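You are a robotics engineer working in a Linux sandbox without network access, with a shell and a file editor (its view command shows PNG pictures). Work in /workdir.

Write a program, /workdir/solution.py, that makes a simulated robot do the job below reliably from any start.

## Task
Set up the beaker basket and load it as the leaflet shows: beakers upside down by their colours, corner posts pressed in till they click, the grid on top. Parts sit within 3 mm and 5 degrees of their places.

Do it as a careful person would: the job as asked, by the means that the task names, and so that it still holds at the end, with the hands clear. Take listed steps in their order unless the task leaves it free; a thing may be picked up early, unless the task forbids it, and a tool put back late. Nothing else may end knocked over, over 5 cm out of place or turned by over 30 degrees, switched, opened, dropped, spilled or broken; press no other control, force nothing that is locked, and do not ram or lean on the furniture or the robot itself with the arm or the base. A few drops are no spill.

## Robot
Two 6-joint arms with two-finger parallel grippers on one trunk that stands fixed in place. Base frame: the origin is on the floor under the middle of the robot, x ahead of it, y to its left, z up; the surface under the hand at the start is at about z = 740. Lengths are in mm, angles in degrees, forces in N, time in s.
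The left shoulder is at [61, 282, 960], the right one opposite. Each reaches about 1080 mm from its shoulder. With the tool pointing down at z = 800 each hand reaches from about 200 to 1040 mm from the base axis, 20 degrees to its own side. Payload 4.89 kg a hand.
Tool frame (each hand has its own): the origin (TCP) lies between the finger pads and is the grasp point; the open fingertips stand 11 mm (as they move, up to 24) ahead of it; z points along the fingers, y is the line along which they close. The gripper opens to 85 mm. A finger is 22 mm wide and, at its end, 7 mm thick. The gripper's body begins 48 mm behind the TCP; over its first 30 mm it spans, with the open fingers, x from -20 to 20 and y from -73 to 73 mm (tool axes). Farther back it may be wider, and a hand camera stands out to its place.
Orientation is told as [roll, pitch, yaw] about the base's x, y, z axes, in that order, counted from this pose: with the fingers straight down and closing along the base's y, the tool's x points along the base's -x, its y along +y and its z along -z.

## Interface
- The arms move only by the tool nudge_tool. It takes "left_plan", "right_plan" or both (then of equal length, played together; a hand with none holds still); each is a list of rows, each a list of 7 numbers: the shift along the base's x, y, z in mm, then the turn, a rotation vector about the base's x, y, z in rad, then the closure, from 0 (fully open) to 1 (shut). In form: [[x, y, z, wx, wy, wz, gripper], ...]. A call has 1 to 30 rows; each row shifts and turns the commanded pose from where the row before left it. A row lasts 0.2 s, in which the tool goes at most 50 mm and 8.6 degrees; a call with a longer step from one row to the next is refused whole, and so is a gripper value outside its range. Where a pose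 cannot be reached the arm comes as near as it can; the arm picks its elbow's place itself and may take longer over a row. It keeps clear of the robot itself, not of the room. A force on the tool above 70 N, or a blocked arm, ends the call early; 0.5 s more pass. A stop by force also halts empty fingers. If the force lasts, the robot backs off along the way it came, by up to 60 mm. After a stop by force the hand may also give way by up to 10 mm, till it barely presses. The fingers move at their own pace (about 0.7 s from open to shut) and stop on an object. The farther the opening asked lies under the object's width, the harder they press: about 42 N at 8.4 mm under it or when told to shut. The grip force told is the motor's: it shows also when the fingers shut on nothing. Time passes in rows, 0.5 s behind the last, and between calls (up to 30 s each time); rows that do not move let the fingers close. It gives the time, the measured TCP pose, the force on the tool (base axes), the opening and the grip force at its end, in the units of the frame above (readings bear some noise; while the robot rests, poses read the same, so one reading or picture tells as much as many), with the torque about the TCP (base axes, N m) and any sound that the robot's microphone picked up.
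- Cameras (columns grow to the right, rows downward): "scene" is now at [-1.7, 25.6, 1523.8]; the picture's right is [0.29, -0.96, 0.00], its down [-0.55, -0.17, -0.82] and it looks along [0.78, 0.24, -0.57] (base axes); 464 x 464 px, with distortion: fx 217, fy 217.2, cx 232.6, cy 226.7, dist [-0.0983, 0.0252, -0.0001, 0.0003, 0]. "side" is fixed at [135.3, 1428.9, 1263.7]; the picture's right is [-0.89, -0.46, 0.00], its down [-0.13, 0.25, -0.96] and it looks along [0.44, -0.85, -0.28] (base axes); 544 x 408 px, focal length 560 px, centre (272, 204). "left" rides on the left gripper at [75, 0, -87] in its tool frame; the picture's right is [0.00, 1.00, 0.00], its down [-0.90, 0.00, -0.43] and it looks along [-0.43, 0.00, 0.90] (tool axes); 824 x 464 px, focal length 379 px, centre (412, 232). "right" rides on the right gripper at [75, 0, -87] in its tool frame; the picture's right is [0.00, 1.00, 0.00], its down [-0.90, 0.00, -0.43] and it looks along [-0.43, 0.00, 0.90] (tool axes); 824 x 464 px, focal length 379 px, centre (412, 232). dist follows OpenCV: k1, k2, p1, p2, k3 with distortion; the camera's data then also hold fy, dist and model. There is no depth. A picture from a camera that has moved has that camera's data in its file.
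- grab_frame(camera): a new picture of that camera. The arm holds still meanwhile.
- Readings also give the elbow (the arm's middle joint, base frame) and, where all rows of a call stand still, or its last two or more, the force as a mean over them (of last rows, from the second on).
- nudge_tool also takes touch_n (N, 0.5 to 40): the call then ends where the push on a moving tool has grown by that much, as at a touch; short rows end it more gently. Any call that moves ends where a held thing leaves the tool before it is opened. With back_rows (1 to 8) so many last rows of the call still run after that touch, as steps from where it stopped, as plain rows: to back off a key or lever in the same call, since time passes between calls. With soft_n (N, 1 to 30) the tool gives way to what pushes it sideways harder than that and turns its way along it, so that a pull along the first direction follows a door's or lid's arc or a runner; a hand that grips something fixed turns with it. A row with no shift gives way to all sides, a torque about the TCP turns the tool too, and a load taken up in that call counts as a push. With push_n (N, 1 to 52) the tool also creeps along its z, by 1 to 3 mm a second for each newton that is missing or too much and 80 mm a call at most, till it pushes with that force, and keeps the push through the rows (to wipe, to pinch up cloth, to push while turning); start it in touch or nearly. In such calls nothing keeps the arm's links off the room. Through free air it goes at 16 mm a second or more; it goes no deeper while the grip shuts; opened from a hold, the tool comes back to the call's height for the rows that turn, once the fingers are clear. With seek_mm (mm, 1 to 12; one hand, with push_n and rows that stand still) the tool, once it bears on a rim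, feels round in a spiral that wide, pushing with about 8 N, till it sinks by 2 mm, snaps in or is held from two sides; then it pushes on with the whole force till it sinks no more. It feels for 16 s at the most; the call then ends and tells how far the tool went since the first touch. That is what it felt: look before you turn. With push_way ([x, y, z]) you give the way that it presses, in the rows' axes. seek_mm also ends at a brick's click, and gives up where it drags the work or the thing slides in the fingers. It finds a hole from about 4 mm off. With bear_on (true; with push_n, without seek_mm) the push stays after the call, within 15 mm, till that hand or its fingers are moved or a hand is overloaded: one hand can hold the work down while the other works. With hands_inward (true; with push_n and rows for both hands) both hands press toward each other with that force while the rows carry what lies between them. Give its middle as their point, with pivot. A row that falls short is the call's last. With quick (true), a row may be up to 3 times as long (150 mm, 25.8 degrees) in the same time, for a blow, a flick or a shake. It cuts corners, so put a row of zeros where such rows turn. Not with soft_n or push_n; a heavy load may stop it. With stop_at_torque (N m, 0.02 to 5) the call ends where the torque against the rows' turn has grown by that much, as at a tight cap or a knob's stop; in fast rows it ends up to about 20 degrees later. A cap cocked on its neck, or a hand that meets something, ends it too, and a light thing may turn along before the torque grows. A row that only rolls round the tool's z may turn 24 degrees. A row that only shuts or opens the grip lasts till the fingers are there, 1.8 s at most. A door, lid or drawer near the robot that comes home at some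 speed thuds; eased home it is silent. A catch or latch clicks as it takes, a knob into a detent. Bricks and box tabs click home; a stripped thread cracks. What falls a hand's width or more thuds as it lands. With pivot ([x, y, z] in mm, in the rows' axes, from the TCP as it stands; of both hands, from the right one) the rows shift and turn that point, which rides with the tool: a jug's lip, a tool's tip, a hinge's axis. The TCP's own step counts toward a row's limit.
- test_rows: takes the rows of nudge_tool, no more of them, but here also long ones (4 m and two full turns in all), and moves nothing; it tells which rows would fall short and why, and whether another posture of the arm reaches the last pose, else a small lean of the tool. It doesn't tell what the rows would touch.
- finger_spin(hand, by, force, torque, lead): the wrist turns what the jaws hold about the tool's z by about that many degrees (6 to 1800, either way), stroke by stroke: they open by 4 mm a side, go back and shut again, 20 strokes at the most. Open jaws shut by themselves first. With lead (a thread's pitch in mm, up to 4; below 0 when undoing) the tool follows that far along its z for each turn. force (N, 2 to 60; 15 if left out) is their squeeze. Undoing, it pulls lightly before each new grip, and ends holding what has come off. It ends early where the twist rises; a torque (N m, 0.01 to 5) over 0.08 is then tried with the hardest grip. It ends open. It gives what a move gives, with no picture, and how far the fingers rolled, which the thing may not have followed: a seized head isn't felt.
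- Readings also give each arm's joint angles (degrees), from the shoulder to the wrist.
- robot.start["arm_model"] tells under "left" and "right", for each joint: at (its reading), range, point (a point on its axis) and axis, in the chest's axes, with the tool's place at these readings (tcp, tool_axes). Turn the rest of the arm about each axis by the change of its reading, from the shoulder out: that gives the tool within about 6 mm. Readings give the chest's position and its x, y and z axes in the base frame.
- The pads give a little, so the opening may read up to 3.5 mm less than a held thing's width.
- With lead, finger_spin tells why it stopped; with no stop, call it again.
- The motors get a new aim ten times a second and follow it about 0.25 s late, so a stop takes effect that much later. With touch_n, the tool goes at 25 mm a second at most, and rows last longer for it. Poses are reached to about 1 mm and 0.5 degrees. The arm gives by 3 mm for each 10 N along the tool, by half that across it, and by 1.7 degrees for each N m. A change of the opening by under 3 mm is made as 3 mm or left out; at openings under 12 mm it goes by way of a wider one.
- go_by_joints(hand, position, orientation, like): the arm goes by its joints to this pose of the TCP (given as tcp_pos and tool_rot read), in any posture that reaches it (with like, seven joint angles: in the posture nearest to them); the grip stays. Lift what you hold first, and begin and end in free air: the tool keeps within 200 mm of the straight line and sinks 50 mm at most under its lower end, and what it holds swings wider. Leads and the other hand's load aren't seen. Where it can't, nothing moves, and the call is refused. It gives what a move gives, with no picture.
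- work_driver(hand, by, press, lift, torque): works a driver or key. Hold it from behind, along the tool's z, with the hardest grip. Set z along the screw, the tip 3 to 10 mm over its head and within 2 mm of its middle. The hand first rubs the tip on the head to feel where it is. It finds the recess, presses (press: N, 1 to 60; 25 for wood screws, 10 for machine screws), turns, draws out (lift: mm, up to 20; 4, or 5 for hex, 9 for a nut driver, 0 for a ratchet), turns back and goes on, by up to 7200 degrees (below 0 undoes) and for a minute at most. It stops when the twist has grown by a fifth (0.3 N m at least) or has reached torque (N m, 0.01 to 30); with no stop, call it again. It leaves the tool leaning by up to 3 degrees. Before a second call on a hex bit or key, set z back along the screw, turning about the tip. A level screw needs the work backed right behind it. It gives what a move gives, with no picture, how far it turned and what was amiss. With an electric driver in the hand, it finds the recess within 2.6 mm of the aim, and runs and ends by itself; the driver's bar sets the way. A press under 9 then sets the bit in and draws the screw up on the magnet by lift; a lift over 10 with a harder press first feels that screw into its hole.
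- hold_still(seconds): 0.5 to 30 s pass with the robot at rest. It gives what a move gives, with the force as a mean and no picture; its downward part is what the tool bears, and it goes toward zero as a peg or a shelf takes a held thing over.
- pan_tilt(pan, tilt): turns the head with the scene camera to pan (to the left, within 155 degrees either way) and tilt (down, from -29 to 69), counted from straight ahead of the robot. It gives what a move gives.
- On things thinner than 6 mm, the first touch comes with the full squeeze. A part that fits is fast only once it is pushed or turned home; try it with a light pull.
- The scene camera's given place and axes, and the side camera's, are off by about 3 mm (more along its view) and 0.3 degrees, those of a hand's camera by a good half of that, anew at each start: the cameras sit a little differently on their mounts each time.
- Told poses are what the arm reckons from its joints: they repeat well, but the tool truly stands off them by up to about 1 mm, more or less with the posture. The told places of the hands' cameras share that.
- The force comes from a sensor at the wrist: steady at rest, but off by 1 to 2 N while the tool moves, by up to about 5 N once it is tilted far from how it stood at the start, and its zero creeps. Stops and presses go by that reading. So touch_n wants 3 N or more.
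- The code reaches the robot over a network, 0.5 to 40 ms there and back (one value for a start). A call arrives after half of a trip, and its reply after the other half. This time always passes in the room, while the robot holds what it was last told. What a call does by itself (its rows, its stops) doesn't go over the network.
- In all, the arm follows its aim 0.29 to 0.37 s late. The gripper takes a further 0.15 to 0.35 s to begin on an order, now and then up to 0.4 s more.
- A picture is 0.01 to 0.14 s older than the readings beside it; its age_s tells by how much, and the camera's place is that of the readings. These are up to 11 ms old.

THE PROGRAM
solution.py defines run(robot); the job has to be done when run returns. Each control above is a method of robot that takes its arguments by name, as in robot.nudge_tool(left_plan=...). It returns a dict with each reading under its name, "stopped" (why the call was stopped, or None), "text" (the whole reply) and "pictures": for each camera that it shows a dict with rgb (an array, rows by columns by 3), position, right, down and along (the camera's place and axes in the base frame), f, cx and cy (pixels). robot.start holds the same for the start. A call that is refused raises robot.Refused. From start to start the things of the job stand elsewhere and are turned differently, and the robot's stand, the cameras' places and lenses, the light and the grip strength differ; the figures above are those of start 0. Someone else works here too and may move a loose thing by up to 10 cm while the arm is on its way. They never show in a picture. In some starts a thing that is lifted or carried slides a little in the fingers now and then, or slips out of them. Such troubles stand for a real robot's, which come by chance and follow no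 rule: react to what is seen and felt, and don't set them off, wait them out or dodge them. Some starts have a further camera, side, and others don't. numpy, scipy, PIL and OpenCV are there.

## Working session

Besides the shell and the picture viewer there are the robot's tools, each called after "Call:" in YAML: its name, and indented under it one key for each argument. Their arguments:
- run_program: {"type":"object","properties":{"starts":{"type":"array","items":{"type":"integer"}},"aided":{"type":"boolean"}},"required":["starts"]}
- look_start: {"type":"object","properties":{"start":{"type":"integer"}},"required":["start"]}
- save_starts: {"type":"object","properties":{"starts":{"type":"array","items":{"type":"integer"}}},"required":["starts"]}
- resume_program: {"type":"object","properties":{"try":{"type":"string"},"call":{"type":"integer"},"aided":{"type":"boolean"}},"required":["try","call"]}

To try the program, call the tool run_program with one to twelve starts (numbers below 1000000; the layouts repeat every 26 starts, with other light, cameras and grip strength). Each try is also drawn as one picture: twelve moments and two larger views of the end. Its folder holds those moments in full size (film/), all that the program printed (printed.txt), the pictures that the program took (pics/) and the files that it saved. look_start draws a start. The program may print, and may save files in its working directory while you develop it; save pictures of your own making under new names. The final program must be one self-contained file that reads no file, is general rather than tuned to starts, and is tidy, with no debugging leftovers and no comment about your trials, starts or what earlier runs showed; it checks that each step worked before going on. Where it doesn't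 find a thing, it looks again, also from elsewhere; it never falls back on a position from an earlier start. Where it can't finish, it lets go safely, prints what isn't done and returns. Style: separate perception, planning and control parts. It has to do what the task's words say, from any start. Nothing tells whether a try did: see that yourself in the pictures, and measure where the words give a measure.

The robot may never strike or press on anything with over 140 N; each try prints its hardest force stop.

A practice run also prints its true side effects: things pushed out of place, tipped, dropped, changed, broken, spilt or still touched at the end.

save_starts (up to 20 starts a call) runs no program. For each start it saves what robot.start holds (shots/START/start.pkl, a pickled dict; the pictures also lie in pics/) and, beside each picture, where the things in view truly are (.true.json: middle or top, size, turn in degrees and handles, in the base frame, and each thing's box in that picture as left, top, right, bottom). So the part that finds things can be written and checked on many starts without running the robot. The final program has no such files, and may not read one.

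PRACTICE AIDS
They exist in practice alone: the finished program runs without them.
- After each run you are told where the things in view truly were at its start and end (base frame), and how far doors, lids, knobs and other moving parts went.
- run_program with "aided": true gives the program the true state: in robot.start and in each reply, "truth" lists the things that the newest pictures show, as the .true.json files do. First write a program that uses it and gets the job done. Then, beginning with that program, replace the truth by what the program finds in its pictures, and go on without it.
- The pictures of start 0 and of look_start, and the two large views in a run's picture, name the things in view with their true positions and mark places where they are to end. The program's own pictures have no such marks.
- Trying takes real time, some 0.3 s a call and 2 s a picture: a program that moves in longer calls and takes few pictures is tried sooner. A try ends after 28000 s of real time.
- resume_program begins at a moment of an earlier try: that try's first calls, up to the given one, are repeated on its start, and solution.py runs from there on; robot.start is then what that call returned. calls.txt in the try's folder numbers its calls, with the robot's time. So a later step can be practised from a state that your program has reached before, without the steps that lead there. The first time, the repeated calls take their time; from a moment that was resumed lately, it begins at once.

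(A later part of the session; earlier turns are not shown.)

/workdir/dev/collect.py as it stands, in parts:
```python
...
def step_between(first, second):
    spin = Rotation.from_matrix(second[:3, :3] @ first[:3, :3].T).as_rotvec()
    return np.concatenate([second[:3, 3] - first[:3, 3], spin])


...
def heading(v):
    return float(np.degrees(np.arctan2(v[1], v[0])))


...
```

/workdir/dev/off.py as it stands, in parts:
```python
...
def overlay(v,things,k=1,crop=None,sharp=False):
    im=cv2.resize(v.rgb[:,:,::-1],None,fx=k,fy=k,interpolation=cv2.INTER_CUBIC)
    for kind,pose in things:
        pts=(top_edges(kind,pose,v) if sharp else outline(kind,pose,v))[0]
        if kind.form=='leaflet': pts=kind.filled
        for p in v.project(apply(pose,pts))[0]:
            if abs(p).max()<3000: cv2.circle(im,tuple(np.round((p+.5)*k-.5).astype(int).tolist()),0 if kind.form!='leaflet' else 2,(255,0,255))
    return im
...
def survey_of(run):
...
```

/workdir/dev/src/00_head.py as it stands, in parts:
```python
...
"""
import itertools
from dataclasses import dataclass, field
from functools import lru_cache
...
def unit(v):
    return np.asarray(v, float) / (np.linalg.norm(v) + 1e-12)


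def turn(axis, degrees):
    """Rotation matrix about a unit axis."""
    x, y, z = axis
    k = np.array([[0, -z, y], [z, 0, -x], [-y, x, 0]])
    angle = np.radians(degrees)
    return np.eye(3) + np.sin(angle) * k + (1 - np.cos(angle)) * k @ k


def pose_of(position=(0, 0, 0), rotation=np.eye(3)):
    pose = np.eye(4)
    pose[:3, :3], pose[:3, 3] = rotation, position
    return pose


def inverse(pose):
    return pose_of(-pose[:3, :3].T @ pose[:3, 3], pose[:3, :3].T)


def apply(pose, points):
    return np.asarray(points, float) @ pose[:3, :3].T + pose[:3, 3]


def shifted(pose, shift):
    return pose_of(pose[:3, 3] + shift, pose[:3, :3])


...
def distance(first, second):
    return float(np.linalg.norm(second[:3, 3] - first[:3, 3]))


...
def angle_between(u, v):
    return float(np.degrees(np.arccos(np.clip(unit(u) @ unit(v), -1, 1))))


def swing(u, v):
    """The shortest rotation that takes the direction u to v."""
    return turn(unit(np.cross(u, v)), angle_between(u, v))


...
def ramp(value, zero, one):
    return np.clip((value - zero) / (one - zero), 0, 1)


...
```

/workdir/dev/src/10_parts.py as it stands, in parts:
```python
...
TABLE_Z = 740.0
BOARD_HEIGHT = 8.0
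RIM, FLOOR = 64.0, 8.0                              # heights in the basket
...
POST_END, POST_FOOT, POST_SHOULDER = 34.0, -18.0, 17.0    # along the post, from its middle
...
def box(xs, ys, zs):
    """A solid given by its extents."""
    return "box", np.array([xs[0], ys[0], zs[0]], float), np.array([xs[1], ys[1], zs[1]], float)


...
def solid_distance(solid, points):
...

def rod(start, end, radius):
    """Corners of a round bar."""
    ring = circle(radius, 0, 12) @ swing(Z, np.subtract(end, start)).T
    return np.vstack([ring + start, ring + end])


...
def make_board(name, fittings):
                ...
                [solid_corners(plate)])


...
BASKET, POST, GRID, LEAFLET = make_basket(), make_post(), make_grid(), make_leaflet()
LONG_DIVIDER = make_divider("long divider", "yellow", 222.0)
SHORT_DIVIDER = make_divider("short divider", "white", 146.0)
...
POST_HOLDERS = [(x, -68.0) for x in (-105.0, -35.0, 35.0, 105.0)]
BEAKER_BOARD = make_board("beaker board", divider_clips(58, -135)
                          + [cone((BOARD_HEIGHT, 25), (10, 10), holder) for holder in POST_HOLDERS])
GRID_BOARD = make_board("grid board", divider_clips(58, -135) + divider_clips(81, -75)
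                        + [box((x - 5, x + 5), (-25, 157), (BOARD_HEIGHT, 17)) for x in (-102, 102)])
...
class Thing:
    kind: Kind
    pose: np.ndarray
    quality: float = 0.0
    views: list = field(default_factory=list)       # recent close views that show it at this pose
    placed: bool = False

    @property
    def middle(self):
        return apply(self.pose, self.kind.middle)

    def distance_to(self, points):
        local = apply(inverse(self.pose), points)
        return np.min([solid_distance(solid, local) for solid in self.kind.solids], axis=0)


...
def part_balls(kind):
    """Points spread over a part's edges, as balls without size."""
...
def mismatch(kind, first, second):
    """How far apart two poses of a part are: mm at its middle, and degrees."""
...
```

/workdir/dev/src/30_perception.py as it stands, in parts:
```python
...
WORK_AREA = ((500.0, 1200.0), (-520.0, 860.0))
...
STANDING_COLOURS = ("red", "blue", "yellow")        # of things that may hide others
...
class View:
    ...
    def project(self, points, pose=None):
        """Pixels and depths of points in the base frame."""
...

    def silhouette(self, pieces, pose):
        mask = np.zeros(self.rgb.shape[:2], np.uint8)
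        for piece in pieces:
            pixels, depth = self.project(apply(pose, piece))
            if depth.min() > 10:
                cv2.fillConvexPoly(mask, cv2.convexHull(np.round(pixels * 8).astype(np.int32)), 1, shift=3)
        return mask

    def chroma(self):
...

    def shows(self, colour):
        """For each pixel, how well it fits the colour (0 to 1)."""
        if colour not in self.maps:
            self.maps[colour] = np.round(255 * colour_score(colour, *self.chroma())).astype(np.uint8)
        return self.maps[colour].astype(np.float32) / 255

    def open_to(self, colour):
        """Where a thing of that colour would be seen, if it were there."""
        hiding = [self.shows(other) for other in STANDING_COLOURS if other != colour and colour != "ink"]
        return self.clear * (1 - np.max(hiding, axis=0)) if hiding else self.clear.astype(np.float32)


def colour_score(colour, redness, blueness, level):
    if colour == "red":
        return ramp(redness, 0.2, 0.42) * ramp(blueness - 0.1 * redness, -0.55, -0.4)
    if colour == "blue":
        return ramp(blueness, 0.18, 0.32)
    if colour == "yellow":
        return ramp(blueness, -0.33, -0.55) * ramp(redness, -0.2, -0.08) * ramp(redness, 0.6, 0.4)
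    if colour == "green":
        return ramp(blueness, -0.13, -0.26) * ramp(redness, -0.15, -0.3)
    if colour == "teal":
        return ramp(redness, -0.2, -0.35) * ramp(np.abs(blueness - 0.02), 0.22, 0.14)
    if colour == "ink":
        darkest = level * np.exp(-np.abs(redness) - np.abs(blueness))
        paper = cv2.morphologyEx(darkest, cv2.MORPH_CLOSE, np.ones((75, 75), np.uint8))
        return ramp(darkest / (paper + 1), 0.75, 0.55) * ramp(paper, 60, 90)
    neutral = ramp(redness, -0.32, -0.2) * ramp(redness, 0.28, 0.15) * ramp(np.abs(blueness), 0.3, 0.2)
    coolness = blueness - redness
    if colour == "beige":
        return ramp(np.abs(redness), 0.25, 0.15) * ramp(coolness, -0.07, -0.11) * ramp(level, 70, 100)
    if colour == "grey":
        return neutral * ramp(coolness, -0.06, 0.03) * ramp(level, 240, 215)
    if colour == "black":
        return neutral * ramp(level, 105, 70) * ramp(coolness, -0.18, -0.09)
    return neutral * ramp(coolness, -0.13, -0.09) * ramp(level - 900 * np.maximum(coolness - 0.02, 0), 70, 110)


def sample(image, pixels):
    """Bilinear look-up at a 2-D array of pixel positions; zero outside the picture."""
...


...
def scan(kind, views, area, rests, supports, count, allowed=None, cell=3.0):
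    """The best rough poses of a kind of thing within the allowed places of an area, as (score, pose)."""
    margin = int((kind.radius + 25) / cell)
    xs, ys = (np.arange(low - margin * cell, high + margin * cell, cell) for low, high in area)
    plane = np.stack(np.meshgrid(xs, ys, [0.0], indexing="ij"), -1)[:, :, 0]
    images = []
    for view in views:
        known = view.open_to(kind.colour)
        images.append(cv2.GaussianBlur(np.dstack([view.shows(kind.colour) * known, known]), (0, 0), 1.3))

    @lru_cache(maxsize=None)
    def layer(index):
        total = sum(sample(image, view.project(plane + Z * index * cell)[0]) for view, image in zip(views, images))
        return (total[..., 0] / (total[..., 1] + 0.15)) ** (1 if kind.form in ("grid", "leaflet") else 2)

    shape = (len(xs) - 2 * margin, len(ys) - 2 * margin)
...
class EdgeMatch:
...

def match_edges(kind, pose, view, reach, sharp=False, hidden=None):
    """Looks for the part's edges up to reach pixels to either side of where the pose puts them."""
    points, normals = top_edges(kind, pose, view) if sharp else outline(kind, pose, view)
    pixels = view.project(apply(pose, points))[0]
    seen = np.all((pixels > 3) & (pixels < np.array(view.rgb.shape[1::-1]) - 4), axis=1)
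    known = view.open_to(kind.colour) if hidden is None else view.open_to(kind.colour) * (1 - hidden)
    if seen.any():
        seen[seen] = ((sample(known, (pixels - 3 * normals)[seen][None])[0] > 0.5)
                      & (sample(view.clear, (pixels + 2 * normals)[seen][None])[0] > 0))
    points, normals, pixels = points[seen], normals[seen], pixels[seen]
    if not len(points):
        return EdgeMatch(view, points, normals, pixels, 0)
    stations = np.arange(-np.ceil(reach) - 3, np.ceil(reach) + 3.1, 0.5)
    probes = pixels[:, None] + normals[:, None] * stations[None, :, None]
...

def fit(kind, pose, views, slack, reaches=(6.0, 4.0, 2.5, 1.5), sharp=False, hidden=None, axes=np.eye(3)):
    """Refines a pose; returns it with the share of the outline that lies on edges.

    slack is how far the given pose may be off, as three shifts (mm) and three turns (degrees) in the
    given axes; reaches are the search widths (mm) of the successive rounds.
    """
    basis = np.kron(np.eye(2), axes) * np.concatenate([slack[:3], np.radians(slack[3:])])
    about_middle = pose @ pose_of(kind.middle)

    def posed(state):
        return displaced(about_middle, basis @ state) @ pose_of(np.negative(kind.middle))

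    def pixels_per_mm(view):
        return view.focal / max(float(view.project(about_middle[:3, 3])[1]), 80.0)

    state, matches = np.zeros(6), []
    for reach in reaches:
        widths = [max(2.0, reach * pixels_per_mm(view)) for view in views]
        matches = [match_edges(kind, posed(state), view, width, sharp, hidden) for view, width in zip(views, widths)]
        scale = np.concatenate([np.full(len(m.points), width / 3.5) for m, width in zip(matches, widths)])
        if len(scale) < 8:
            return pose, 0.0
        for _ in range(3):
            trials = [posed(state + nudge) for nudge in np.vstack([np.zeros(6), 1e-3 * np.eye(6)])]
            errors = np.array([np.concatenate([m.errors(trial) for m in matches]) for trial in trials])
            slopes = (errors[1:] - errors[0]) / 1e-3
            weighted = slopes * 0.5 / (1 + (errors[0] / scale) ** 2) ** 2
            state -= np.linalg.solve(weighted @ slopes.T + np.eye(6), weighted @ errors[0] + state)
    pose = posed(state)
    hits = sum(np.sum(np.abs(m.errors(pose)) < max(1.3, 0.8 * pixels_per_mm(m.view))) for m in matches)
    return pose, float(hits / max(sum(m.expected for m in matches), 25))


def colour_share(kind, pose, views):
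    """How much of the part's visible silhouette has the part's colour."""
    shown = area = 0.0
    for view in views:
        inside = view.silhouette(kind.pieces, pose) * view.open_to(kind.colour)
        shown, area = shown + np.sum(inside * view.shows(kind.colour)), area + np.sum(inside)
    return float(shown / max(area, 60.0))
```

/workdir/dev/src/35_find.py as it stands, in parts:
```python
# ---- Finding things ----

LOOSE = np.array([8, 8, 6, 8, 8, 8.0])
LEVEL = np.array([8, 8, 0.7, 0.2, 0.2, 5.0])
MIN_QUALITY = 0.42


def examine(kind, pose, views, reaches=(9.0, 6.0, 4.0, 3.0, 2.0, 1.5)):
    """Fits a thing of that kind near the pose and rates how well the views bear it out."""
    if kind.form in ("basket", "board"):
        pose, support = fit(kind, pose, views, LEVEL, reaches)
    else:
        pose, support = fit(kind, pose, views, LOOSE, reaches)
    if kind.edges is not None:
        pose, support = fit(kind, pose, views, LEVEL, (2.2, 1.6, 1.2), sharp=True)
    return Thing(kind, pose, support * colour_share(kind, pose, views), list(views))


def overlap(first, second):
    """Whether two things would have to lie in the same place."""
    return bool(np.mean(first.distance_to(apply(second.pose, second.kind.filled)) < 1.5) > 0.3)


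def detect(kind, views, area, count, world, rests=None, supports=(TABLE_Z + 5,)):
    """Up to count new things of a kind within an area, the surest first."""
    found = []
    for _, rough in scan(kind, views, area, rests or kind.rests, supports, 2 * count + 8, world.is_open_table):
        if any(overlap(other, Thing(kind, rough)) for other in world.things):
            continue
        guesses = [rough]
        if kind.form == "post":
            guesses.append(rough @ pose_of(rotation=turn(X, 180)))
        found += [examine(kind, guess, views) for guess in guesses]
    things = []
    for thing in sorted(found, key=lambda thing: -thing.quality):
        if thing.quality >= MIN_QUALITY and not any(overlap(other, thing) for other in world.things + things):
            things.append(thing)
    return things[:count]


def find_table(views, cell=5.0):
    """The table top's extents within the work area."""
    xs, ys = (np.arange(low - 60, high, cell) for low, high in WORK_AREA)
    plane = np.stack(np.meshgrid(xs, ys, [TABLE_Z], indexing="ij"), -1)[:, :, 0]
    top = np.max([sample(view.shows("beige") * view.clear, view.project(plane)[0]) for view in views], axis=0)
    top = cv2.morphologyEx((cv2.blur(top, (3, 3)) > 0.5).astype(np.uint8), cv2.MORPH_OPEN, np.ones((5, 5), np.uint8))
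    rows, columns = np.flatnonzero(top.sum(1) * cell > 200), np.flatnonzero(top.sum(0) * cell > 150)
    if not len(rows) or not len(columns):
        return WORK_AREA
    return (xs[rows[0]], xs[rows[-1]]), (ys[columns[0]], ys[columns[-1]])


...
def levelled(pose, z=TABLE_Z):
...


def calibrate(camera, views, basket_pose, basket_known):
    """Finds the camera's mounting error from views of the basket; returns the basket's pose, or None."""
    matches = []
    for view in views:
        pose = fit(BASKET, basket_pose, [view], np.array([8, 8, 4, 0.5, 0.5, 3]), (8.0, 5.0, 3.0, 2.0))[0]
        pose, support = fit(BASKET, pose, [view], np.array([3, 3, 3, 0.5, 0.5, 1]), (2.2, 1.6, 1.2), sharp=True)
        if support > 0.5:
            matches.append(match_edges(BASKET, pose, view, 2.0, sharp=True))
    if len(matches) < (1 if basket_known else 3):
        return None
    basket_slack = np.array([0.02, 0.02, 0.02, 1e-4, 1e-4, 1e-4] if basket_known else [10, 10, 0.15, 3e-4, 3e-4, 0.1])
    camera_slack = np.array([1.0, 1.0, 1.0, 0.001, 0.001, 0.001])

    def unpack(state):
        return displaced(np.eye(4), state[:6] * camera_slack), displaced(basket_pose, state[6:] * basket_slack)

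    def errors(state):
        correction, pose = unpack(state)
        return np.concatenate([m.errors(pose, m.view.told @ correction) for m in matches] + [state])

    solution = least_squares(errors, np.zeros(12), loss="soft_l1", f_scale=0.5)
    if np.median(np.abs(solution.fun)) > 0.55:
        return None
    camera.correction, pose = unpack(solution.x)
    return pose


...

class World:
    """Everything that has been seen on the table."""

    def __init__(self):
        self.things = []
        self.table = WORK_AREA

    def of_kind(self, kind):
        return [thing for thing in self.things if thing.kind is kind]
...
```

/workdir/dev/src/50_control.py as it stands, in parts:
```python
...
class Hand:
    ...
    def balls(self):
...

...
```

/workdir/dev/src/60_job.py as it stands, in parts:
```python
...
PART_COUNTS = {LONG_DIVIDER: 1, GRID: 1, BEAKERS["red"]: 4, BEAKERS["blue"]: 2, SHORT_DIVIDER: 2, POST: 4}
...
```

```bash
cd /workdir && python3 - <<'EOF'
def sub(s,a,b,n=1):
    assert s.count(a)>=1,a
    return s.replace(a,b)
p='/workdir/dev/src/00_head.py'; s=open(p).read()
s=sub(s,"import itertools\nfrom dataclasses import dataclass, field","import copy\nimport itertools\nfrom dataclasses import dataclass, replace")
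open(p,'w').write(s)

p='/workdir/dev/src/10_parts.py'; s=open(p).read()
s=sub(s,'''def rod(start''','''def solid_entry(solid, origin, rays):
    """How far along each ray it enters the solid (a cone counts as a cylinder); infinity where it misses."""
    form, low, high = solid
    bounds = np.stack([low[:3] - origin, high[:3] - origin])[:, None] / (rays + 1e-9)
    near, far = bounds.min(0), bounds.max(0)
    if form == "cone":
        offset, flat = origin[:2] - low[:2], np.sum(rays[:, :2] ** 2, 1) + 1e-12
        closest = -rays[:, :2] @ offset / flat
        half = np.sqrt(np.maximum(closest ** 2 - (offset @ offset - max(low[3], high[3]) ** 2) / flat, 0))
        near[:, :2], far[:, :2] = (closest - half)[:, None], (closest + half)[:, None]
    near, far = near.max(1), far.min(1)
    return np.where((near < far) & (far > 0), near, np.inf)


def rod(start''')
s=sub(s,"    views: list = field(default_factory=list)       # recent close views that show it at this pose\n","")
open(p,'w').write(s)

p='/workdir/dev/src/30_perception.py'; s=open(p).read()
s=sub(s,'''    def silhouette(self''','''    def entry(self, solids, pose, pixels):
        """The depths at which the rays through pixels meet solids that stand at the pose."""
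        relative = inverse(pose) @ self.pose
        rays = np.c_[(pixels - self.centre) / self.focal, np.ones(len(pixels))] @ relative[:3, :3].T
        return np.min([solid_entry(solid, relative[:3, 3], rays) for solid in solids], axis=0)

    def sparse_pixels(self, mask):
        return np.argwhere(mask[::3, ::3])[:, ::-1] * 3

    def without(self, pixels):
        """A copy that disregards these sparse pixels and their neighbours."""
        mask = np.zeros_like(self.clear)
        mask[pixels[:, 1], pixels[:, 0]] = 1
        view = copy.copy(self)
        view.clear = self.clear * (1 - cv2.dilate(mask, np.ones((7, 7), np.uint8)))
        return view

    def silhouette(self''')
s=sub(s,'''        hiding = [self.shows(other) for other in STANDING_COLOURS if other != colour and colour != "ink"]
        return self.clear * (1 - np.max(hiding, axis=0)) if hiding else self.clear.astype(np.float32)
''','''        hiding = [self.colour_map(other) for other in STANDING_COLOURS if other != colour and colour != "ink"]
        return (self.clear * (255 - np.max(hiding, axis=0, initial=0))).astype(np.float32) / 255
''')
s=sub(s,'''    def shows(self, colour):
        """For each pixel, how well it fits the colour (0 to 1)."""
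        if colour not in self.maps:
            self.maps[colour] = np.round(255 * colour_score(colour, *self.chroma())).astype(np.uint8)
        return self.maps[colour].astype(np.float32) / 255
''','''    def colour_map(self, colour):
        if colour not in self.maps:
            self.maps[colour] = np.round(255 * colour_score(colour, *self.chroma())).astype(np.uint8)
        return self.maps[colour]

    def shows(self, colour):
        """For each pixel, how well it fits the colour (0 to 1)."""
        return self.colour_map(colour).astype(np.float32) / 255
''')
s=sub(s,"neutral * ramp(coolness, -0.06, 0.03) * ramp(level, 240, 215)","neutral * ramp(coolness, -0.03, 0.04) * ramp(level, 240, 215)")
s=sub(s,"neutral * ramp(coolness, -0.13, -0.09) * ramp(level - 900 * np.maximum(coolness - 0.02, 0), 70, 110)","neutral * ramp(coolness, -0.125, -0.09) * ramp(coolness, 0.095, 0.06) * ramp(level, 65, 90)")
s=sub(s,"reach, sharp=False, hidden=None):","reach, sharp=False):")
s=sub(s,"known = view.open_to(kind.colour) if hidden is None else view.open_to(kind.colour) * (1 - hidden)","known = view.open_to(kind.colour)")
s=sub(s,"sharp=False, hidden=None, axes","sharp=False, axes")
s=sub(s,"width, sharp, hidden)","width, sharp)")
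open(p,'w').write(s)
EOF
cat > dev/src/33_world.py <<'EOF'
# ---- What is known of the table ----

class World:
    """Everything that has been seen on the table."""

    def __init__(self):
        self.things = []
        self.doubted = []            # finds that a closer look did not bear out
        self.table = WORK_AREA

    def of_kind(self, kind):
        return [thing for thing in self.things if thing.kind is kind]

    def loose(self, kinds):
        return [thing for thing in self.things if thing.kind in kinds and not thing.placed]

    @property
    def basket(self):
        return self.of_kind(BASKET)[0]

    @property
    def boards(self):
        return [thing for thing in self.things if thing.kind.form == "board"]

    def move_basket(self, pose):
        """Gives the basket a new pose; what has been put into it goes along."""
        change = pose @ inverse(self.basket.pose)
        for thing in self.things:
            if thing.placed or thing.kind is BASKET:
                thing.pose = change @ thing.pose

    def inset(self, points):
        """How far points lie inside the table's edges."""
        (near, far), (right, left) = self.table
        return np.min([points[:, 0] - near, far - points[:, 0], points[:, 1] - right, left - points[:, 1]], axis=0)

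    def is_open_table(self, points):
        free = self.inset(points) > -5
        for leaflet in self.of_kind(LEAFLET):
            free &= leaflet.distance_to(points * (1, 1, 0) + Z * (TABLE_Z + 10)) > 0
        return free

    def ground(self, points):
        """The height of the table or board under each point."""
        heights = np.full(len(points), TABLE_Z)
        for board in self.boards:
            inside = np.all(np.abs(apply(inverse(board.pose), points)[:, :2]) < board.kind.solids[0][2][:2] - 1, 1)
            heights[inside] = TABLE_Z + BOARD_HEIGHT
        return heights

    def settled(self, kind, pose, degrees, depth):
        """The pose made to rest on the table or a board if that takes no more than such a turn and shift."""
        rotation, middle = pose[:3, :3], apply(pose, kind.middle)
        up, level = rotation[2], False
        for ideal in [sign * rest[2] for rest, _, _ in kind.rests for sign in (1, -1)]:
            if kind.round:
                ideal = unit(up * (1, 1, 0)) * np.hypot(*ideal[:2]) + Z * ideal[2]
            if angle_between(up, ideal) < degrees:
                rotation, level = pose[:3, :3] @ swing(ideal, up), True
        resting = pose_of(middle - rotation @ kind.middle, rotation)
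        points = apply(resting, part_balls(kind)[:, :3])
        hover = np.min(points[:, 2] - self.ground(points))
        return (shifted(resting, -Z * hover), level) if abs(hover) < depth else (pose, False)

    def uncluttered(self, view):
        """The view without the floor, the leaflet and the basket, which have white and black in them."""
        pixels = view.sparse_pixels(view.clear)
        top = box(*((low + 5, high - 5) for low, high in self.table), (TABLE_Z - 1, TABLE_Z))
        clutter = np.isinf(view.entry([top], np.eye(4), pixels))
        for kind, bounds in ((LEAFLET, box((-222, 222), (-14, 305), (-60, 8))),
                             (BASKET, box((-117, 117), (-79, 79), (0, RIM)))):
            for thing in self.of_kind(kind):
                clutter |= np.isfinite(view.entry([bounds] + kind.solids[5:], thing.pose, pixels))
        return view.without(pixels[clutter])

    def unhidden(self, view, kind, pose, ignore=()):
        """The view without the pixels where other things hide a part at this pose."""
        pixels = view.sparse_pixels(view.silhouette(kind.pieces, pose))
        depths = view.entry(kind.solids, pose, pixels)
        pixels, depths = pixels[np.isfinite(depths)], depths[np.isfinite(depths)]
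        sight = np.linspace(view.pose[:3, 3], apply(pose, kind.middle), 30)
        hidden = np.zeros(len(pixels), bool)
        for thing in self.things:
            near = np.linalg.norm(sight - thing.middle, axis=1).min() < thing.kind.radius + kind.radius
            if near and thing not in ignore and thing.kind is not LEAFLET:
                solids = thing.kind.solids[thing.kind.form in ("basket", "board", "grid"):]
                hidden |= view.entry(solids, thing.pose, pixels) < depths - 1
        return view.without(pixels[hidden])

    def clearance(self, balls, ignore=()):
        """The least gap between balls and things. Gaps to level tops count fourfold, their heights being exact."""
        centres, radii = balls[:, :3], balls[:, 3]
        least = 4 * np.min(centres[:, 2] - radii - TABLE_Z)
        for thing in self.things:
            near = np.linalg.norm(centres - thing.middle, axis=1) - radii < thing.kind.radius + 40
            if thing in ignore or not near.any():
                continue
            local = apply(inverse(thing.pose), centres[near])
            gaps = [np.min(solid_distance(solid, local) - radii[near]) for solid in thing.kind.solids]
            if thing.kind.form == "board":
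                gaps[0] *= 4
            least = min(least, min(gaps) - (8 if thing.kind is LEAFLET else 0))
        return float(least)


EOF
python3 - <<'EOF'
p='/workdir/dev/src/35_find.py'; s=open(p).read()
s=s[s.index('def find_table'):s.index('class World:')]
s=s.replace('''    """The table top's extents within the work area."""
    xs, ys = (np.arange(low - 60, high, cell) for low, high in WORK_AREA)''','''    """The table top's extents about the work area."""
    xs, ys = (np.arange(low - 100, high + 150, cell) for low, high in WORK_AREA)''')
s='''# ---- Finding things ----

LOOSE = np.array([8, 8, 6, 8, 8, 8.0])
LEVEL = np.array([8, 8, 0.3, 0.1, 0.1, 5.0])
IN_HAND = np.array([5, 0.3, 5, 0.2, 6, 0.2])        # in the tool's axes: a part slides along the pads
WIDE_TO_FINE = (9.0, 6.0, 4.0, 3.0, 2.0, 1.5)
USUAL_FIT = {"basket": 0.7, "board": 0.7, "divider": 0.7, "beaker": 0.9, "post": 0.65, "grid": 0.7}
PLAUSIBLE, SURE = 0.55, 0.78                        # qualities, as shares of the usual fit


def rated(kind, pose, support, views):
    return Thing(kind, pose, support * colour_share(kind, pose, views) / USUAL_FIT[kind.form])


def examine(world, kind, pose, views, ignore=()):
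    """Fits a thing of that kind near the pose and rates how well the views bear it out."""
    views = [world.unhidden(view, kind, pose, ignore) for view in views if view.sees(apply(pose, kind.filled))]
    if kind.form in ("basket", "board"):
        pose, support = fit(kind, pose, views, LEVEL, WIDE_TO_FINE)
        if kind.edges is not None:
            pose, support = fit(kind, pose, views, LEVEL, (2.2, 1.6, 1.2), sharp=True)
        return rated(kind, levelled(pose), support, views)
    free = rated(kind, *fit(kind, pose, views, LOOSE, WIDE_TO_FINE), views)
    if kind is POST:
        reversed_pose = free.pose @ pose_of((0, 0, POST_FOOT + POST_SHOULDER), turn(X, 180))
        free = max(free, rated(kind, *fit(kind, reversed_pose, views, LOOSE, WIDE_TO_FINE[3:]), views), key=quality_of)
    resting, level = world.settled(kind, free.pose, 3.5, 9.0)
    if level and max(mismatch(kind, resting, free.pose)) > 1.5:
        flat = rated(kind, *fit(kind, resting, views, LEVEL / 4, WIDE_TO_FINE[1:]), views)
        free = flat if flat.quality > free.quality - 0.06 else free
    return replace(free, pose=world.settled(kind, free.pose, 2.0, 3.0)[0])


def quality_of(thing):
    return thing.quality


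def overlap(first, second):
    """Whether two things would have to lie in the same place."""
    return bool(np.mean(first.distance_to(apply(second.pose, second.kind.filled)) < 1.0) > 0.3)


def detect(world, kind, views, area, count):
    """Up to count new things of a kind that rest on the table or a board within an area, the surest first."""
    if kind.colour in ("white", "black"):
        views = [world.uncluttered(view) for view in views]
    support = TABLE_Z if kind.form in ("basket", "board") else TABLE_Z + 5
    rough = [pose for _, pose in scan(kind, views, area, kind.rests, (support,), 2 * count + 8, world.is_open_table)]
    return best_finds(world, kind, rough, views, count)


def best_finds(world, kind, guesses, views, count):
    """Examines guessed poses and keeps the best of those that are new."""
    def credit(thing):
        doubts = sum(other.kind is kind and np.linalg.norm(other.middle - thing.middle) < 15 for other in world.doubted)
        return thing.quality - 0.15 * doubts

    known = [other for other in world.things if other.kind.form != "board" or kind.form == "board"]
    found = [examine(world, kind, pose, views) for pose in guesses
             if not any(overlap(other, Thing(kind, pose)) for other in known)]
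    things = []
    for thing in sorted(found, key=credit, reverse=True):
        if credit(thing) >= PLAUSIBLE and not any(overlap(other, thing) for other in known + things):
            things.append(thing)
    return things[:count]


def find_boards(world, views):
    """The two boards, turned so that their clips lie under the short dividers or else toward the robot."""
    boards = []
    for board in detect(World(), BEAKER_BOARD, views, WORK_AREA, 2):
        dividers = [thing for thing in world.loose((LONG_DIVIDER, SHORT_DIVIDER))
                    if board.distance_to(thing.middle[None])[0] < 35]
        marks = [apply(inverse(board.pose), thing.middle)[1] for thing in dividers]
        backward = max(marks, key=abs) > 0 if marks else board.pose[0, 1] < 0
        boards.append(Thing(BEAKER_BOARD, board.pose @ pose_of(rotation=turn(Z, 180 * backward))))
    marks = world.loose((LONG_DIVIDER, GRID))
    if boards and marks:
        nearest = min(boards, key=lambda board: sum(distance(board.pose, mark.pose) for mark in marks))
        if min(distance(nearest.pose, mark.pose) for mark in marks) < 220:
            nearest.kind = GRID_BOARD
    return boards


'''+s
open(p,'w').write(s)
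p='/workdir/dev/src/30_perception.py'; s=open(p).read()
s=s.replace('''    def entry(self''','''    def sees(self, points):
        """The share of the points that lie in the picture and not behind the robot."""
        pixels, depths = self.project(points)
        return float(np.mean(sample(self.clear, pixels[None])[0] * (depths > 25)))

    def entry(self''')
open(p,'w').write(s)
EOF
cat > dev/t_stock.py <<'EOF'
exec(open('/workdir/dev/off.py').read())
NAME={'beaker':'juice beaker'}
for run in sys.argv[1:]:
    V,w0,T=survey_of(run); w=World(); w.table=w0.table; w.things=[t for t in w0.things if t.kind in(BASKET,LEAFLET)]
    print(run[-7:],end=' '); t0=time.time()
    for kind,n in PART_COUNTS.items():
        if kind.form=='beaker' or kind is POST and 0: pass
        if kind is POST: w.things+=find_boards(w,V[:9]); print(len(w.boards),end=' ')
        PLAUSIBLE=0.2; th=detect(w,kind,V[:9],WORK_AREA,n+1); PLAUSIBLE=0.55
        ts=[t for t in T if t['name']==NAME.get(kind.form,kind.name)]
        e=[min([np.linalg.norm(t['centre']-x.middle-Z*3.5*(kind is GRID)) for t in ts]+[999]) for x in th]
        print('|',kind.name[:4],' '.join('%.2f/%.0f'%(x.quality,d) if d<12 else '(%.2f)'%x.quality for x,d in zip(th,e)),end=' ')
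        w.things+=[x for x in th[:n] if x.quality>PLAUSIBLE]
    print('%.0fs'%(time.time()-t0),flush=True)
EOF
export OMP_NUM_THREADS=1 OPENBLAS_NUM_THREADS=1; ls -d /workdir/runs/010_* | xargs -P2 -n5 python3 dev/t_stock.py
```

```text
start52 | long 0.86/9 | hold 0.86/1 | red  0.70/1 0.70/1 0.64/1 0.55/1 | blue 0.66/1 0.58/1 | shor (0.90) 0.72/9 1 | corn 0.79/2 0.77/1 0.76/5 0.69/0 31s
start57 | long 1.12/2 (0.78) | hold 1.12/1 | red  1.05/1 1.04/1 1.00/1 0.87/1 | blue 0.96/1 0.95/1 | shor 1.07/2 1.03/9 2 | corn 1.05/0 1.01/0 0.98/1 0.84/1 32s
start53 | long 1.16/1 (0.86) | hold 1.13/1 | red  1.01/1 0.96/1 0.91/1 0.91/1 | blue 1.02/1 0.97/1 | shor 1.11/1 1.04/2 (0.20) 2 | corn 1.09/1 0.95/0 0.90/0 0.85/1 31s
start58 | long 1.14/1 (0.81) | hold 1.11/1 | red  1.04/1 1.02/2 1.01/2 0.88/1 | blue 0.92/2 0.87/1 | shor 1.06/2 0.87/1 2 | corn 1.02/2 0.98/2 0.97/1 0.86/1 30s
start54 | long 1.11/2 (0.23) | hold 1.19/1 | red  1.01/1 0.93/1 0.88/1 0.85/1 | blue 0.94/1 0.89/0 | shor 1.11/1 1.10/2 2 | corn 1.17/0 0.97/1 0.83/0 0.82/1 29s
start59 | long 1.17/1 (0.68) | hold 1.19/1 | red  1.08/1 1.02/1 0.94/1 0.87/1 | blue 0.95/1 0.87/1 | shor (1.13) (1.02) 0.94/8 2 | corn 1.24/0 1.05/0 0.96/0 0.79/0 (0.77) 35s
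start55 | long 1.11/3 (0.23) | hold 1.07/1 | red  0.96/2 0.92/1 0.86/1 0.86/1 | blue 0.77/1 0.77/1 | shor 0.97/9 0.84/9 2 | corn 1.22/1 0.86/2 0.77/5 0.61/4 31s
start60 | long 1.14/0 (0.78) | hold 1.17/1 | red  1.05/1 1.03/1 1.03/1 1.03/0 | blue 1.03/1 1.03/1 | shor 1.06/1 0.97/1 2 | corn 1.24/0 0.98/0 0.95/0 0.87/0 (0.20) 32s
start56 | long 1.13/1 (0.51) | hold 1.12/1 | red  1.04/1 0.99/0 0.91/1 0.80/1 | blue 0.97/1 0.94/1 | shor 0.72/8 0.58/2 1 | corn 0.92/0 0.92/0 0.91/0 0.88/1 (0.78) 32s
start61 | long 1.11/1 (0.80) | hold 1.09/1 | red  1.04/1 0.97/2 0.93/1 0.86/1 | blue 0.97/1 0.91/1 | shor 1.11/1 0.78/1 2 | corn 1.33/1 1.18/1 0.93/1 0.87/1 30s
```

```bash
cd /workdir && cat > /tmp/t8.py <<'EOF'
exec(open('/workdir/dev/off.py').read())
PLAUSIBLE=0.2
for s,kinds in ((52,[SHORT_DIVIDER]),(59,[SHORT_DIVIDER,POST]),(53,[LONG_DIVIDER]),(56,[POST])):
    V,w0,T=survey_of('/workdir/runs/010_start%d'%s); w=World(); w.table=w0.table; w.things=[t for t in w0.things if t.kind in(BASKET,LEAFLET)]
    print(s,np.array(w.table).ravel(),[step_between(np.eye(4),v.camera.correction)*[1,1,1,57,57,57] for v in (V[0],V[8])])
    print('  boards',[(t.middle,round(t.quality,2)) for t in detect(World(),BEAKER_BOARD,V[:9],WORK_AREA,3)])
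    for k in kinds:
        for t in detect(w,k,V[:9],WORK_AREA,PART_COUNTS[k]+1): print('  ',k.name,t.middle,t.pose[:3,2],'%.2f'%t.quality,[round(w.uncluttered(v).sees(apply(t.pose,k.filled)),1) for v in V[:9]])
    if s==52:
        for v in V[:9]: print('   ',v.side,[round(examine(w,t.kind,t.pose,[v]).quality,2) for t in w0.things if t.kind.form=='beaker'])
EOF
python3 /tmp/t8.py
```

```text
52 [ 560. 1345. -420.  935.] [array([-0.64, -2.72, -2.35,  0.03, -0.26,  0.41]), array([ 1.08,  2.2 , -0.46, -0.06, -0.37,  0.36])]
  boards [(array([760.57, -50.83, 748.  ]), 0.79), (array([765.13, 554.21, 748.  ]), 0.46)]
   short divider [622.34 -64.86 792.19] [-0.01  0.02  1.  ] 0.90 [0.8, 1.0, 0.0, 0.0, 0.0, 0.5, 1.0, 0.0, 0.0]
   short divider [632.41 556.85 768.  ] [-0.  0.  1.] 0.72 [0.0, 0.0, 0.0, 0.0, 1.0, 1.0, 0.0, 0.0, 0.0]Traceback (most recent call last):
  File "/tmp/t8.py", line 10, in <module>
    for v in V[:9]: print('   ',v.side,[round(examine(w,t.kind,t.pose,[v]).quality,2) for t in w0.things if t.kind.form=='beaker'])
                                              ~~~~~~~^^^^^^^^^^^^^^^^^^^^^
  File "/workdir/dev/src/35_find.py", line 23, in examine
    free = rated(kind, *fit(kind, pose, views, LOOSE, WIDE_TO_FINE), views)
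                        ~~~^^^^^^^^^^^^^^^^^^^^^^^^^^^^^^^^^^^^^^^^
  File "/workdir/dev/src/30_perception.py", line 290, in fit
    scale = np.concatenate([np.full(len(m.points), width / 3.5) for m, width in zip(matches, widths)])
ValueError: need at least one array to concatenate
```

```bash
cd /workdir && python3 - <<'EOF'
p='/workdir/dev/src/30_perception.py'; s=open(p).read()
s=s.replace('''        scale = np.concatenate([np.full(len(m.points), width / 3.5) for m, width in zip(matches, widths)])
        if len(scale) < 8:
            return pose, 0.0
''','''        if sum(len(m.points) for m in matches) < 8:
            return pose, 0.0
        scale = np.concatenate([np.full(len(m.points), width / 3.5) for m, width in zip(matches, widths)])
''')
open(p,'w').write(s)
EOF
python3 /tmp/t8.py | tail -n +5; cat > /tmp/t9.py <<'EOF'
exec(open('/workdir/dev/off.py').read())
V,w0,T=survey_of('/workdir/runs/010_start52')
cv2.imwrite('/tmp/m.png',np.hstack([overlay(V[i],[(t.kind,t.pose) for t in w0.things if t.kind.form in('beaker','divider')])[:330] for i in (1,6)]))
EOF
python3 /tmp/t9.py
```

```text
    right [0.0, 1.05, 1.04, 1.04, 1.08, 1.09]
    right [1.07, 1.07, 1.07, 0.71, 1.05, 1.07]
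    right [1.08, 1.06, 0.52, 1.07, 1.1, 1.1]
    right [1.06, 0.95, 1.05, 1.06, 0.0, 0.84]
    left [0.0, 0.0, 0.0, 0.92, 0.0, 0.0]
    left [0.73, 0.78, 1.04, 0.0, 1.01, 1.01]
    left [1.07, 1.07, 1.08, 1.06, 1.09, 1.1]
    left [1.01, 0.9, 1.05, 1.05, 1.03, 1.01]
    left [0.0, 0.0, 0.0, 0.0, 0.0, 0.0]
59 [ 560. 1345. -565.  960.] [array([-2.32, -2.4 , -1.78, -0.09,  0.11,  0.13]), array([-0.38, -0.96,  0.43,  0.01, -0.02, -0.11])]
  boards [(array([ 769.94, -195.03,  748.  ]), 1.02), (array([772.97, 407.27, 748.  ]), 0.64)]
   short divider [959.88 855.36 770.89] [0.04 0.05 1.  ] 1.13 [0.0, 0.0, 0.0, 0.0, 0.0, 0.1, 0.0, 0.0, 1.0]
   short divider [902.01 852.94 776.19] [0.29 0.12 0.95] 1.02 [0.0, 0.0, 0.0, 0.0, 0.1, 0.0, 0.0, 0.0, 0.6]
   short divider [ 637.4  -194.83  768.  ] [-0.  0.  1.] 0.94 [1.0, 1.0, 0.0, 0.0, 0.0, 0.0, 1.0, 0.0, 0.0]
   corner post [ 645.89 -355.64  750.31] [-0.44  0.89  0.07] 1.24 [1.0, 1.0, 0.0, 0.0, 0.0, 0.0, 1.0, 0.0, 0.0]
   corner post [678.14 -61.9  756.39] [-0.3  -0.95 -0.  ] 1.05 [1.0, 1.0, 0.0, 0.0, 0.0, 1.0, 1.0, 0.0, 0.0]
   corner post [ 732.77 -222.6   756.14] [-0.55 -0.84 -0.01] 0.96 [1.0, 1.0, 0.0, 0.0, 0.0, 0.0, 1.0, 0.0, 0.0]
   corner post [ 692.   -131.27  757.07] [-0.97  0.26 -0.  ] 0.77 [1.0, 1.0, 0.0, 0.0, 0.0, 1.0, 1.0, 0.0, 0.0]
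   corner post [1042.72  829.01  750.52] [ 0.94  0.32 -0.09] 0.75 [0.0, 0.0, 0.0, 0.0, 0.0, 0.0, 0.0, 0.0, 1.0]
53 [ 610. 1345. -370.  985.] [array([-0.92, -0.82, -0.05, -0.12,  0.16, -0.12]), array([ 0.11, -1.45,  2.58, -0.09, -0.11,  0.01])]
  boards [(array([819.91,   4.22, 748.  ]), 0.93), (array([825.68, 599.44, 748.  ]), 0.67)]
   long divider [750.69 599.34 775.99] [0.01 0.   1.  ] 1.16 [0.0, 0.0, 0.0, 0.0, 1.0, 1.0, 0.0, 0.0, 0.0]
   long divider [755.17 635.73 768.  ] [-0. -0.  1.] 0.86 [0.0, 0.0, 0.0, 0.0, 1.0, 0.9, 0.0, 0.0, 0.0]
56 [ 560. 1345. -515.  835.] [array([-1.49, -1.37,  2.55, -0.27,  0.01, -0.11]), array([ 0.33,  0.49,  2.75, -0.06, -0.02, -0.26])]
  boards [(array([ 764.45, -154.64,  748.  ]), 1.03), (array([755.43, 454.75, 748.  ]), 0.54)]
   corner post [ 738.21 -277.93  756.9 ] [-0.69 -0.73  0.  ] 0.92 [1.0, 1.0, 0.0, 0.0, 0.0, 0.0, 1.0, 0.0, 0.0]
   corner post [ 727.98 -173.99  757.06] [-0.31 -0.95 -0.01] 0.92 [1.0, 1.0, 0.0, 0.0, 0.0, 0.2, 1.0, 0.0, 0.0]
   corner post [ 688.23 -144.25  756.4 ] [ 0.83 -0.56 -0.  ] 0.82 [1.0, 1.0, 0.0, 0.0, 0.0, 0.2, 1.0, 0.0, 0.0]
   corner post [698.24 -81.52 756.96] [0.82 0.57 0.  ] 0.81 [1.0, 1.0, 0.0, 0.0, 0.0, 1.0, 1.0, 0.0, 0.0]
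   corner post [811.62 274.66 749.  ] [ 1.   -0.01 -0.  ] 0.78 [0.0, 0.0, 0.0, 0.0, 0.4, 1.0, 0.0, 0.0, 0.4]
```

View /tmp/m.png

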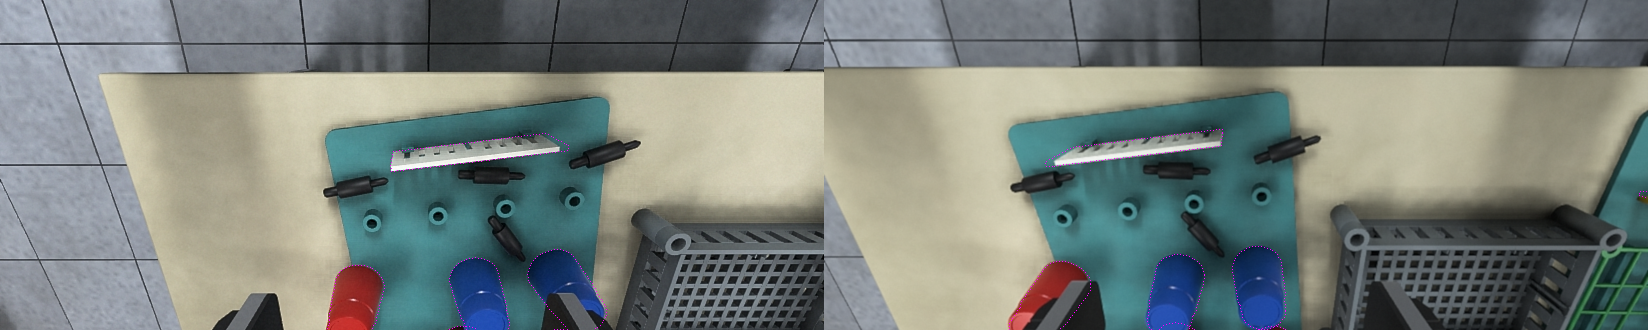

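```bash
cd /workdir && python3 - <<'EOF'
def sub(s,a,b,n=1):
    assert s.count(a)>=1,a
    return s.replace(a,b)
p='/workdir/dev/src/30_perception.py'; s=open(p).read()
s=sub(s,'''    """Refines a pose; returns it with the share of the outline that lies on edges.
''','''    """Refines a pose.
''')
s=sub(s,'''    def pixels_per_mm(view):
        return view.focal / max(float(view.project(about_middle[:3, 3])[1]), 80.0)

    state, matches = np.zeros(6), []
''','''    state = np.zeros(6)
''')
s=sub(s,"reach * pixels_per_mm(view))","reach * view.scale_at(about_middle[:3, 3]))")
s=sub(s,"            return pose, 0.0\n","            break\n")
s=sub(s,"def fit(kind, pose, views, slack, reaches=(6.0, 4.0, 2.5, 1.5),","def fit(kind, pose, views, slack, reaches,")
s=s[:s.index("    pose = posed(state)\n    hits")]+'''    return posed(state)


def edge_share(kind, pose, views, sharp=False):
    """How much of the part's visible outline lies on edges; each view may be off a little by itself."""
    hits = expected = 0
    for view in views:
        own = fit(kind, pose, [view], np.array([0.7, 0.7, 0.7, 0.15, 0.15, 0.15]), (3.0,), sharp)
        scale = view.scale_at(apply(pose, kind.middle))
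        match = match_edges(kind, own, view, max(2.0, 1.5 * scale), sharp)
        hits += np.sum(np.abs(match.errors(own)) < max(1.2, 0.7 * scale))
        expected += match.expected
    return float(hits / max(expected, 25))


'''+s[s.index("def colour_share"):]
s=sub(s,'''    def sees(self''','''    def scale_at(self, point):
        """Pixels per mm."""
        return self.focal / max(float(self.project(point)[1]), 80.0)

    def sees(self''')
open(p,'w').write(s)

p='/workdir/dev/src/35_find.py'; s=open(p).read()
s=s[:s.index("def rated(")]+'''def rated(kind, pose, views):
    support = edge_share(kind, pose, views, sharp=kind.edges is not None)
    return Thing(kind, pose, support * colour_share(kind, pose, views) / USUAL_FIT[kind.form])


def end_for_end(pose):
    """A post's pose with its two ends swapped."""
    return pose @ pose_of((0, 0, POST_FOOT + POST_SHOULDER), turn(X, 180))


def examine(world, kind, pose, views, ignore=()):
    """Fits a thing of that kind near the pose and rates how well the views bear it out."""
    views = [world.unhidden(view, kind, pose, ignore) for view in views if view.sees(apply(pose, kind.filled))]
    if kind.form in ("basket", "board"):
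        pose = fit(kind, pose, views, LEVEL, WIDE_TO_FINE)
        if kind.edges is not None:
            pose = fit(kind, pose, views, LEVEL, (2.2, 1.6, 1.2), sharp=True)
        return rated(kind, levelled(pose), views)
    resting, level = world.settled(kind, pose, 3.0, 6.0)
    if level:
        pose = fit(kind, resting, views, LEVEL, WIDE_TO_FINE[:-1])
    best = rated(kind, fit(kind, pose, views, LOOSE, WIDE_TO_FINE[level:]), views)
    if level and mismatch(kind, pose, best.pose)[0] > 3:
        flat = rated(kind, pose, views)
        best = flat if flat.quality > best.quality - 0.12 else best
    if kind is POST:
        turned = rated(kind, fit(kind, end_for_end(best.pose), views, LOOSE / 4, WIDE_TO_FINE[3:]), views)
        best = max(best, turned, key=quality_of)
    return replace(best, pose=world.settled(kind, best.pose, 2.0, 3.0)[0])


'''+s[s.index("def quality_of"):]
s=sub(s,"second.kind.filled)) < 1.0) > 0.3)","second.kind.filled)) < leeway) > 0.3)")
s=sub(s,'''the same place."""
''','''the same place."""
    leeway = 8.0 if first.kind is second.kind and not first.kind.round else 1.0
''')
s=s[:s.index("def find_boards(")]+'''def identify_boards(world):
    """Tells the boards apart by what stands on them; their clips lie under the dividers or toward the robot."""
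    marks = world.loose((LONG_DIVIDER, GRID))
    boards = sorted(world.boards, key=lambda board: sum(distance(board.pose, mark.pose) for mark in marks))
    for board in boards:
        dividers = [thing for thing in world.loose((LONG_DIVIDER, SHORT_DIVIDER))
                    if board.distance_to(thing.middle[None])[0] < 35]
        offsets = [apply(inverse(board.pose), thing.middle)[1] for thing in dividers]
        if max(offsets, key=abs) > 0 if offsets else board.pose[0, 1] < 0:
            board.pose = board.pose @ pose_of(rotation=turn(Z, 180))
        bears_marks = board is boards[0] and any(distance(board.pose, mark.pose) < 220 for mark in marks)
        board.kind = GRID_BOARD if bears_marks else BEAKER_BOARD


'''+s[s.index("def find_table"):]
s=sub(s,'''    rows, columns = np.flatnonzero''','''    labels = cv2.connectedComponents(top)[1]
    top = labels == 1 + np.argmax(np.bincount(labels.ravel(), minlength=2)[1:])
    rows, columns = np.flatnonzero''')
s=sub(s,'''view.shows("beige") * view.clear, view.project(plane)[0]) for view in views], axis=0)''','''(view.shows("beige") + view.shows("teal")) * view.clear, view.project(plane)[0])
                  for view in views], axis=0)''')
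s=sub(s,"(8.0, 5.0, 3.0, 2.0))[0]","(8.0, 5.0, 3.0, 2.0))")
s=sub(s,"pose, support = fit(BASKET, pose, [view]","pose = fit(BASKET, pose, [view]")
s=sub(s,"if support > 0.5:","if edge_share(BASKET, pose, [view], sharp=True) > 0.5:")
s=sub(s,'"board": 0.7','"board": 0.5')
open(p,'w').write(s)
p='/workdir/dev/src/10_parts.py'; s=open(p).read()
s=sub(s,'BEAKER_BOARD = make_board(','BARE_BOARD = make_board("board", [])\nBEAKER_BOARD = make_board(')
open(p,'w').write(s)
p='/workdir/dev/t_stock.py'; s=open(p).read()
s=sub(s,"        if kind is POST: w.things+=find_boards(w,V[:9]); print(len(w.boards),end=' ')\n","        if kind is POST: identify_boards(w); print([(b.kind.name[0],round(b.quality,1),round(heading(b.pose[:3,1]))) for b in w.boards],end=' ')\n")
s=sub(s,"t0=time.time()\n","t0=time.time(); w.things+=detect(w,BARE_BOARD,V[:9],WORK_AREA,2)\n")
open(p,'w').write(s)
EOF
export OMP_NUM_THREADS=1 OPENBLAS_NUM_THREADS=1; ls -d /workdir/runs/010_* | xargs -P2 -n5 python3 dev/t_stock.py
```

```text
start57 start52 Traceback (most recent call last):
  File "/workdir/dev/t_stock.py", line 9, in <module>
    PLAUSIBLE=0.2; th=detect(w,kind,V[:9],WORK_AREA,n+1); PLAUSIBLE=0.55
                      ~~~~~~^^^^^^^^^^^^^^^^^^^^^^^^^^^^
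  File "/workdir/dev/src/35_find.py", line 58, in detect
    return best_finds(world, kind, rough, views, count)
  File "/workdir/dev/src/35_find.py", line 68, in best_finds
    found = [examine(world, kind, pose, views) for pose in guesses
             ~~~~~~~^^^^^^^^^^^^^^^^^^^^^^^^^^
  File "/workdir/dev/src/35_find.py", line 23, in examine
    views = [world.unhidden(view, kind, pose, ignore) for view in views if view.sees(apply(pose, kind.filled))]
             ~~~~~~~~~~~~~~^^^^^^^^^^^^^^^^^^^^^^^^^^
  File "/workdir/dev/src/33_world.py", line 87, in unhidden
    hidden |= view.entry(solids, thing.pose, pixels) < depths - 1
              ~~~~~~~~~~^^^^^^^^^^^^^^^^^^^^^^^^^^^^
  File "/workdir/dev/src/30_perception.py", line 59, in entry
    return np.min([solid_entry(solid, relative[:3, 3], rays) for solid in solids], axis=0)
           ~~~~~~^^^^^^^^^^^^^^^^^^^^^^^^^^^^^^^^^^^^^^^^^^^^^^^^^^^^^^^^^^^^^^^^^^^^^^^^^
    return _wrapreduction(a, np.minimum, 'min', axis, None, out,
                          keepdims=keepdims, initial=initial, where=where)
    return ufunc.reduce(obj, axis, dtype, out, **passkwargs)
           ~~~~~~~~~~~~^^^^^^^^^^^^^^^^^^^^^^^^^^^^^^^^^^^^^
ValueError: zero-size array to reduction operation minimum which has no identity
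Traceback (most recent call last):
  File "/workdir/dev/t_stock.py", line 9, in <module>
    PLAUSIBLE=0.2; th=detect(w,kind,V[:9],WORK_AREA,n+1); PLAUSIBLE=0.55
                      ~~~~~~^^^^^^^^^^^^^^^^^^^^^^^^^^^^
  File "/workdir/dev/src/35_find.py", line 58, in detect
    return best_finds(world, kind, rough, views, count)
  File "/workdir/dev/src/35_find.py", line 68, in best_finds
    found = [examine(world, kind, pose, views) for pose in guesses
             ~~~~~~~^^^^^^^^^^^^^^^^^^^^^^^^^^
  File "/workdir/dev/src/35_find.py", line 23, in examine
    views = [world.unhidden(view, kind, pose, ignore) for view in views if view.sees(apply(pose, kind.filled))]
             ~~~~~~~~~~~~~~^^^^^^^^^^^^^^^^^^^^^^^^^^
  File "/workdir/dev/src/33_world.py", line 87, in unhidden
    hidden |= view.entry(solids, thing.pose, pixels) < depths - 1
              ~~~~~~~~~~^^^^^^^^^^^^^^^^^^^^^^^^^^^^
  File "/workdir/dev/src/30_perception.py", line 59, in entry
    return np.min([solid_entry(solid, relative[:3, 3], rays) for solid in solids], axis=0)
           ~~~~~~^^^^^^^^^^^^^^^^^^^^^^^^^^^^^^^^^^^^^^^^^^^^^^^^^^^^^^^^^^^^^^^^^^^^^^^^^
ValueError: zero-size array to reduction operation minimum which has no identity
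```

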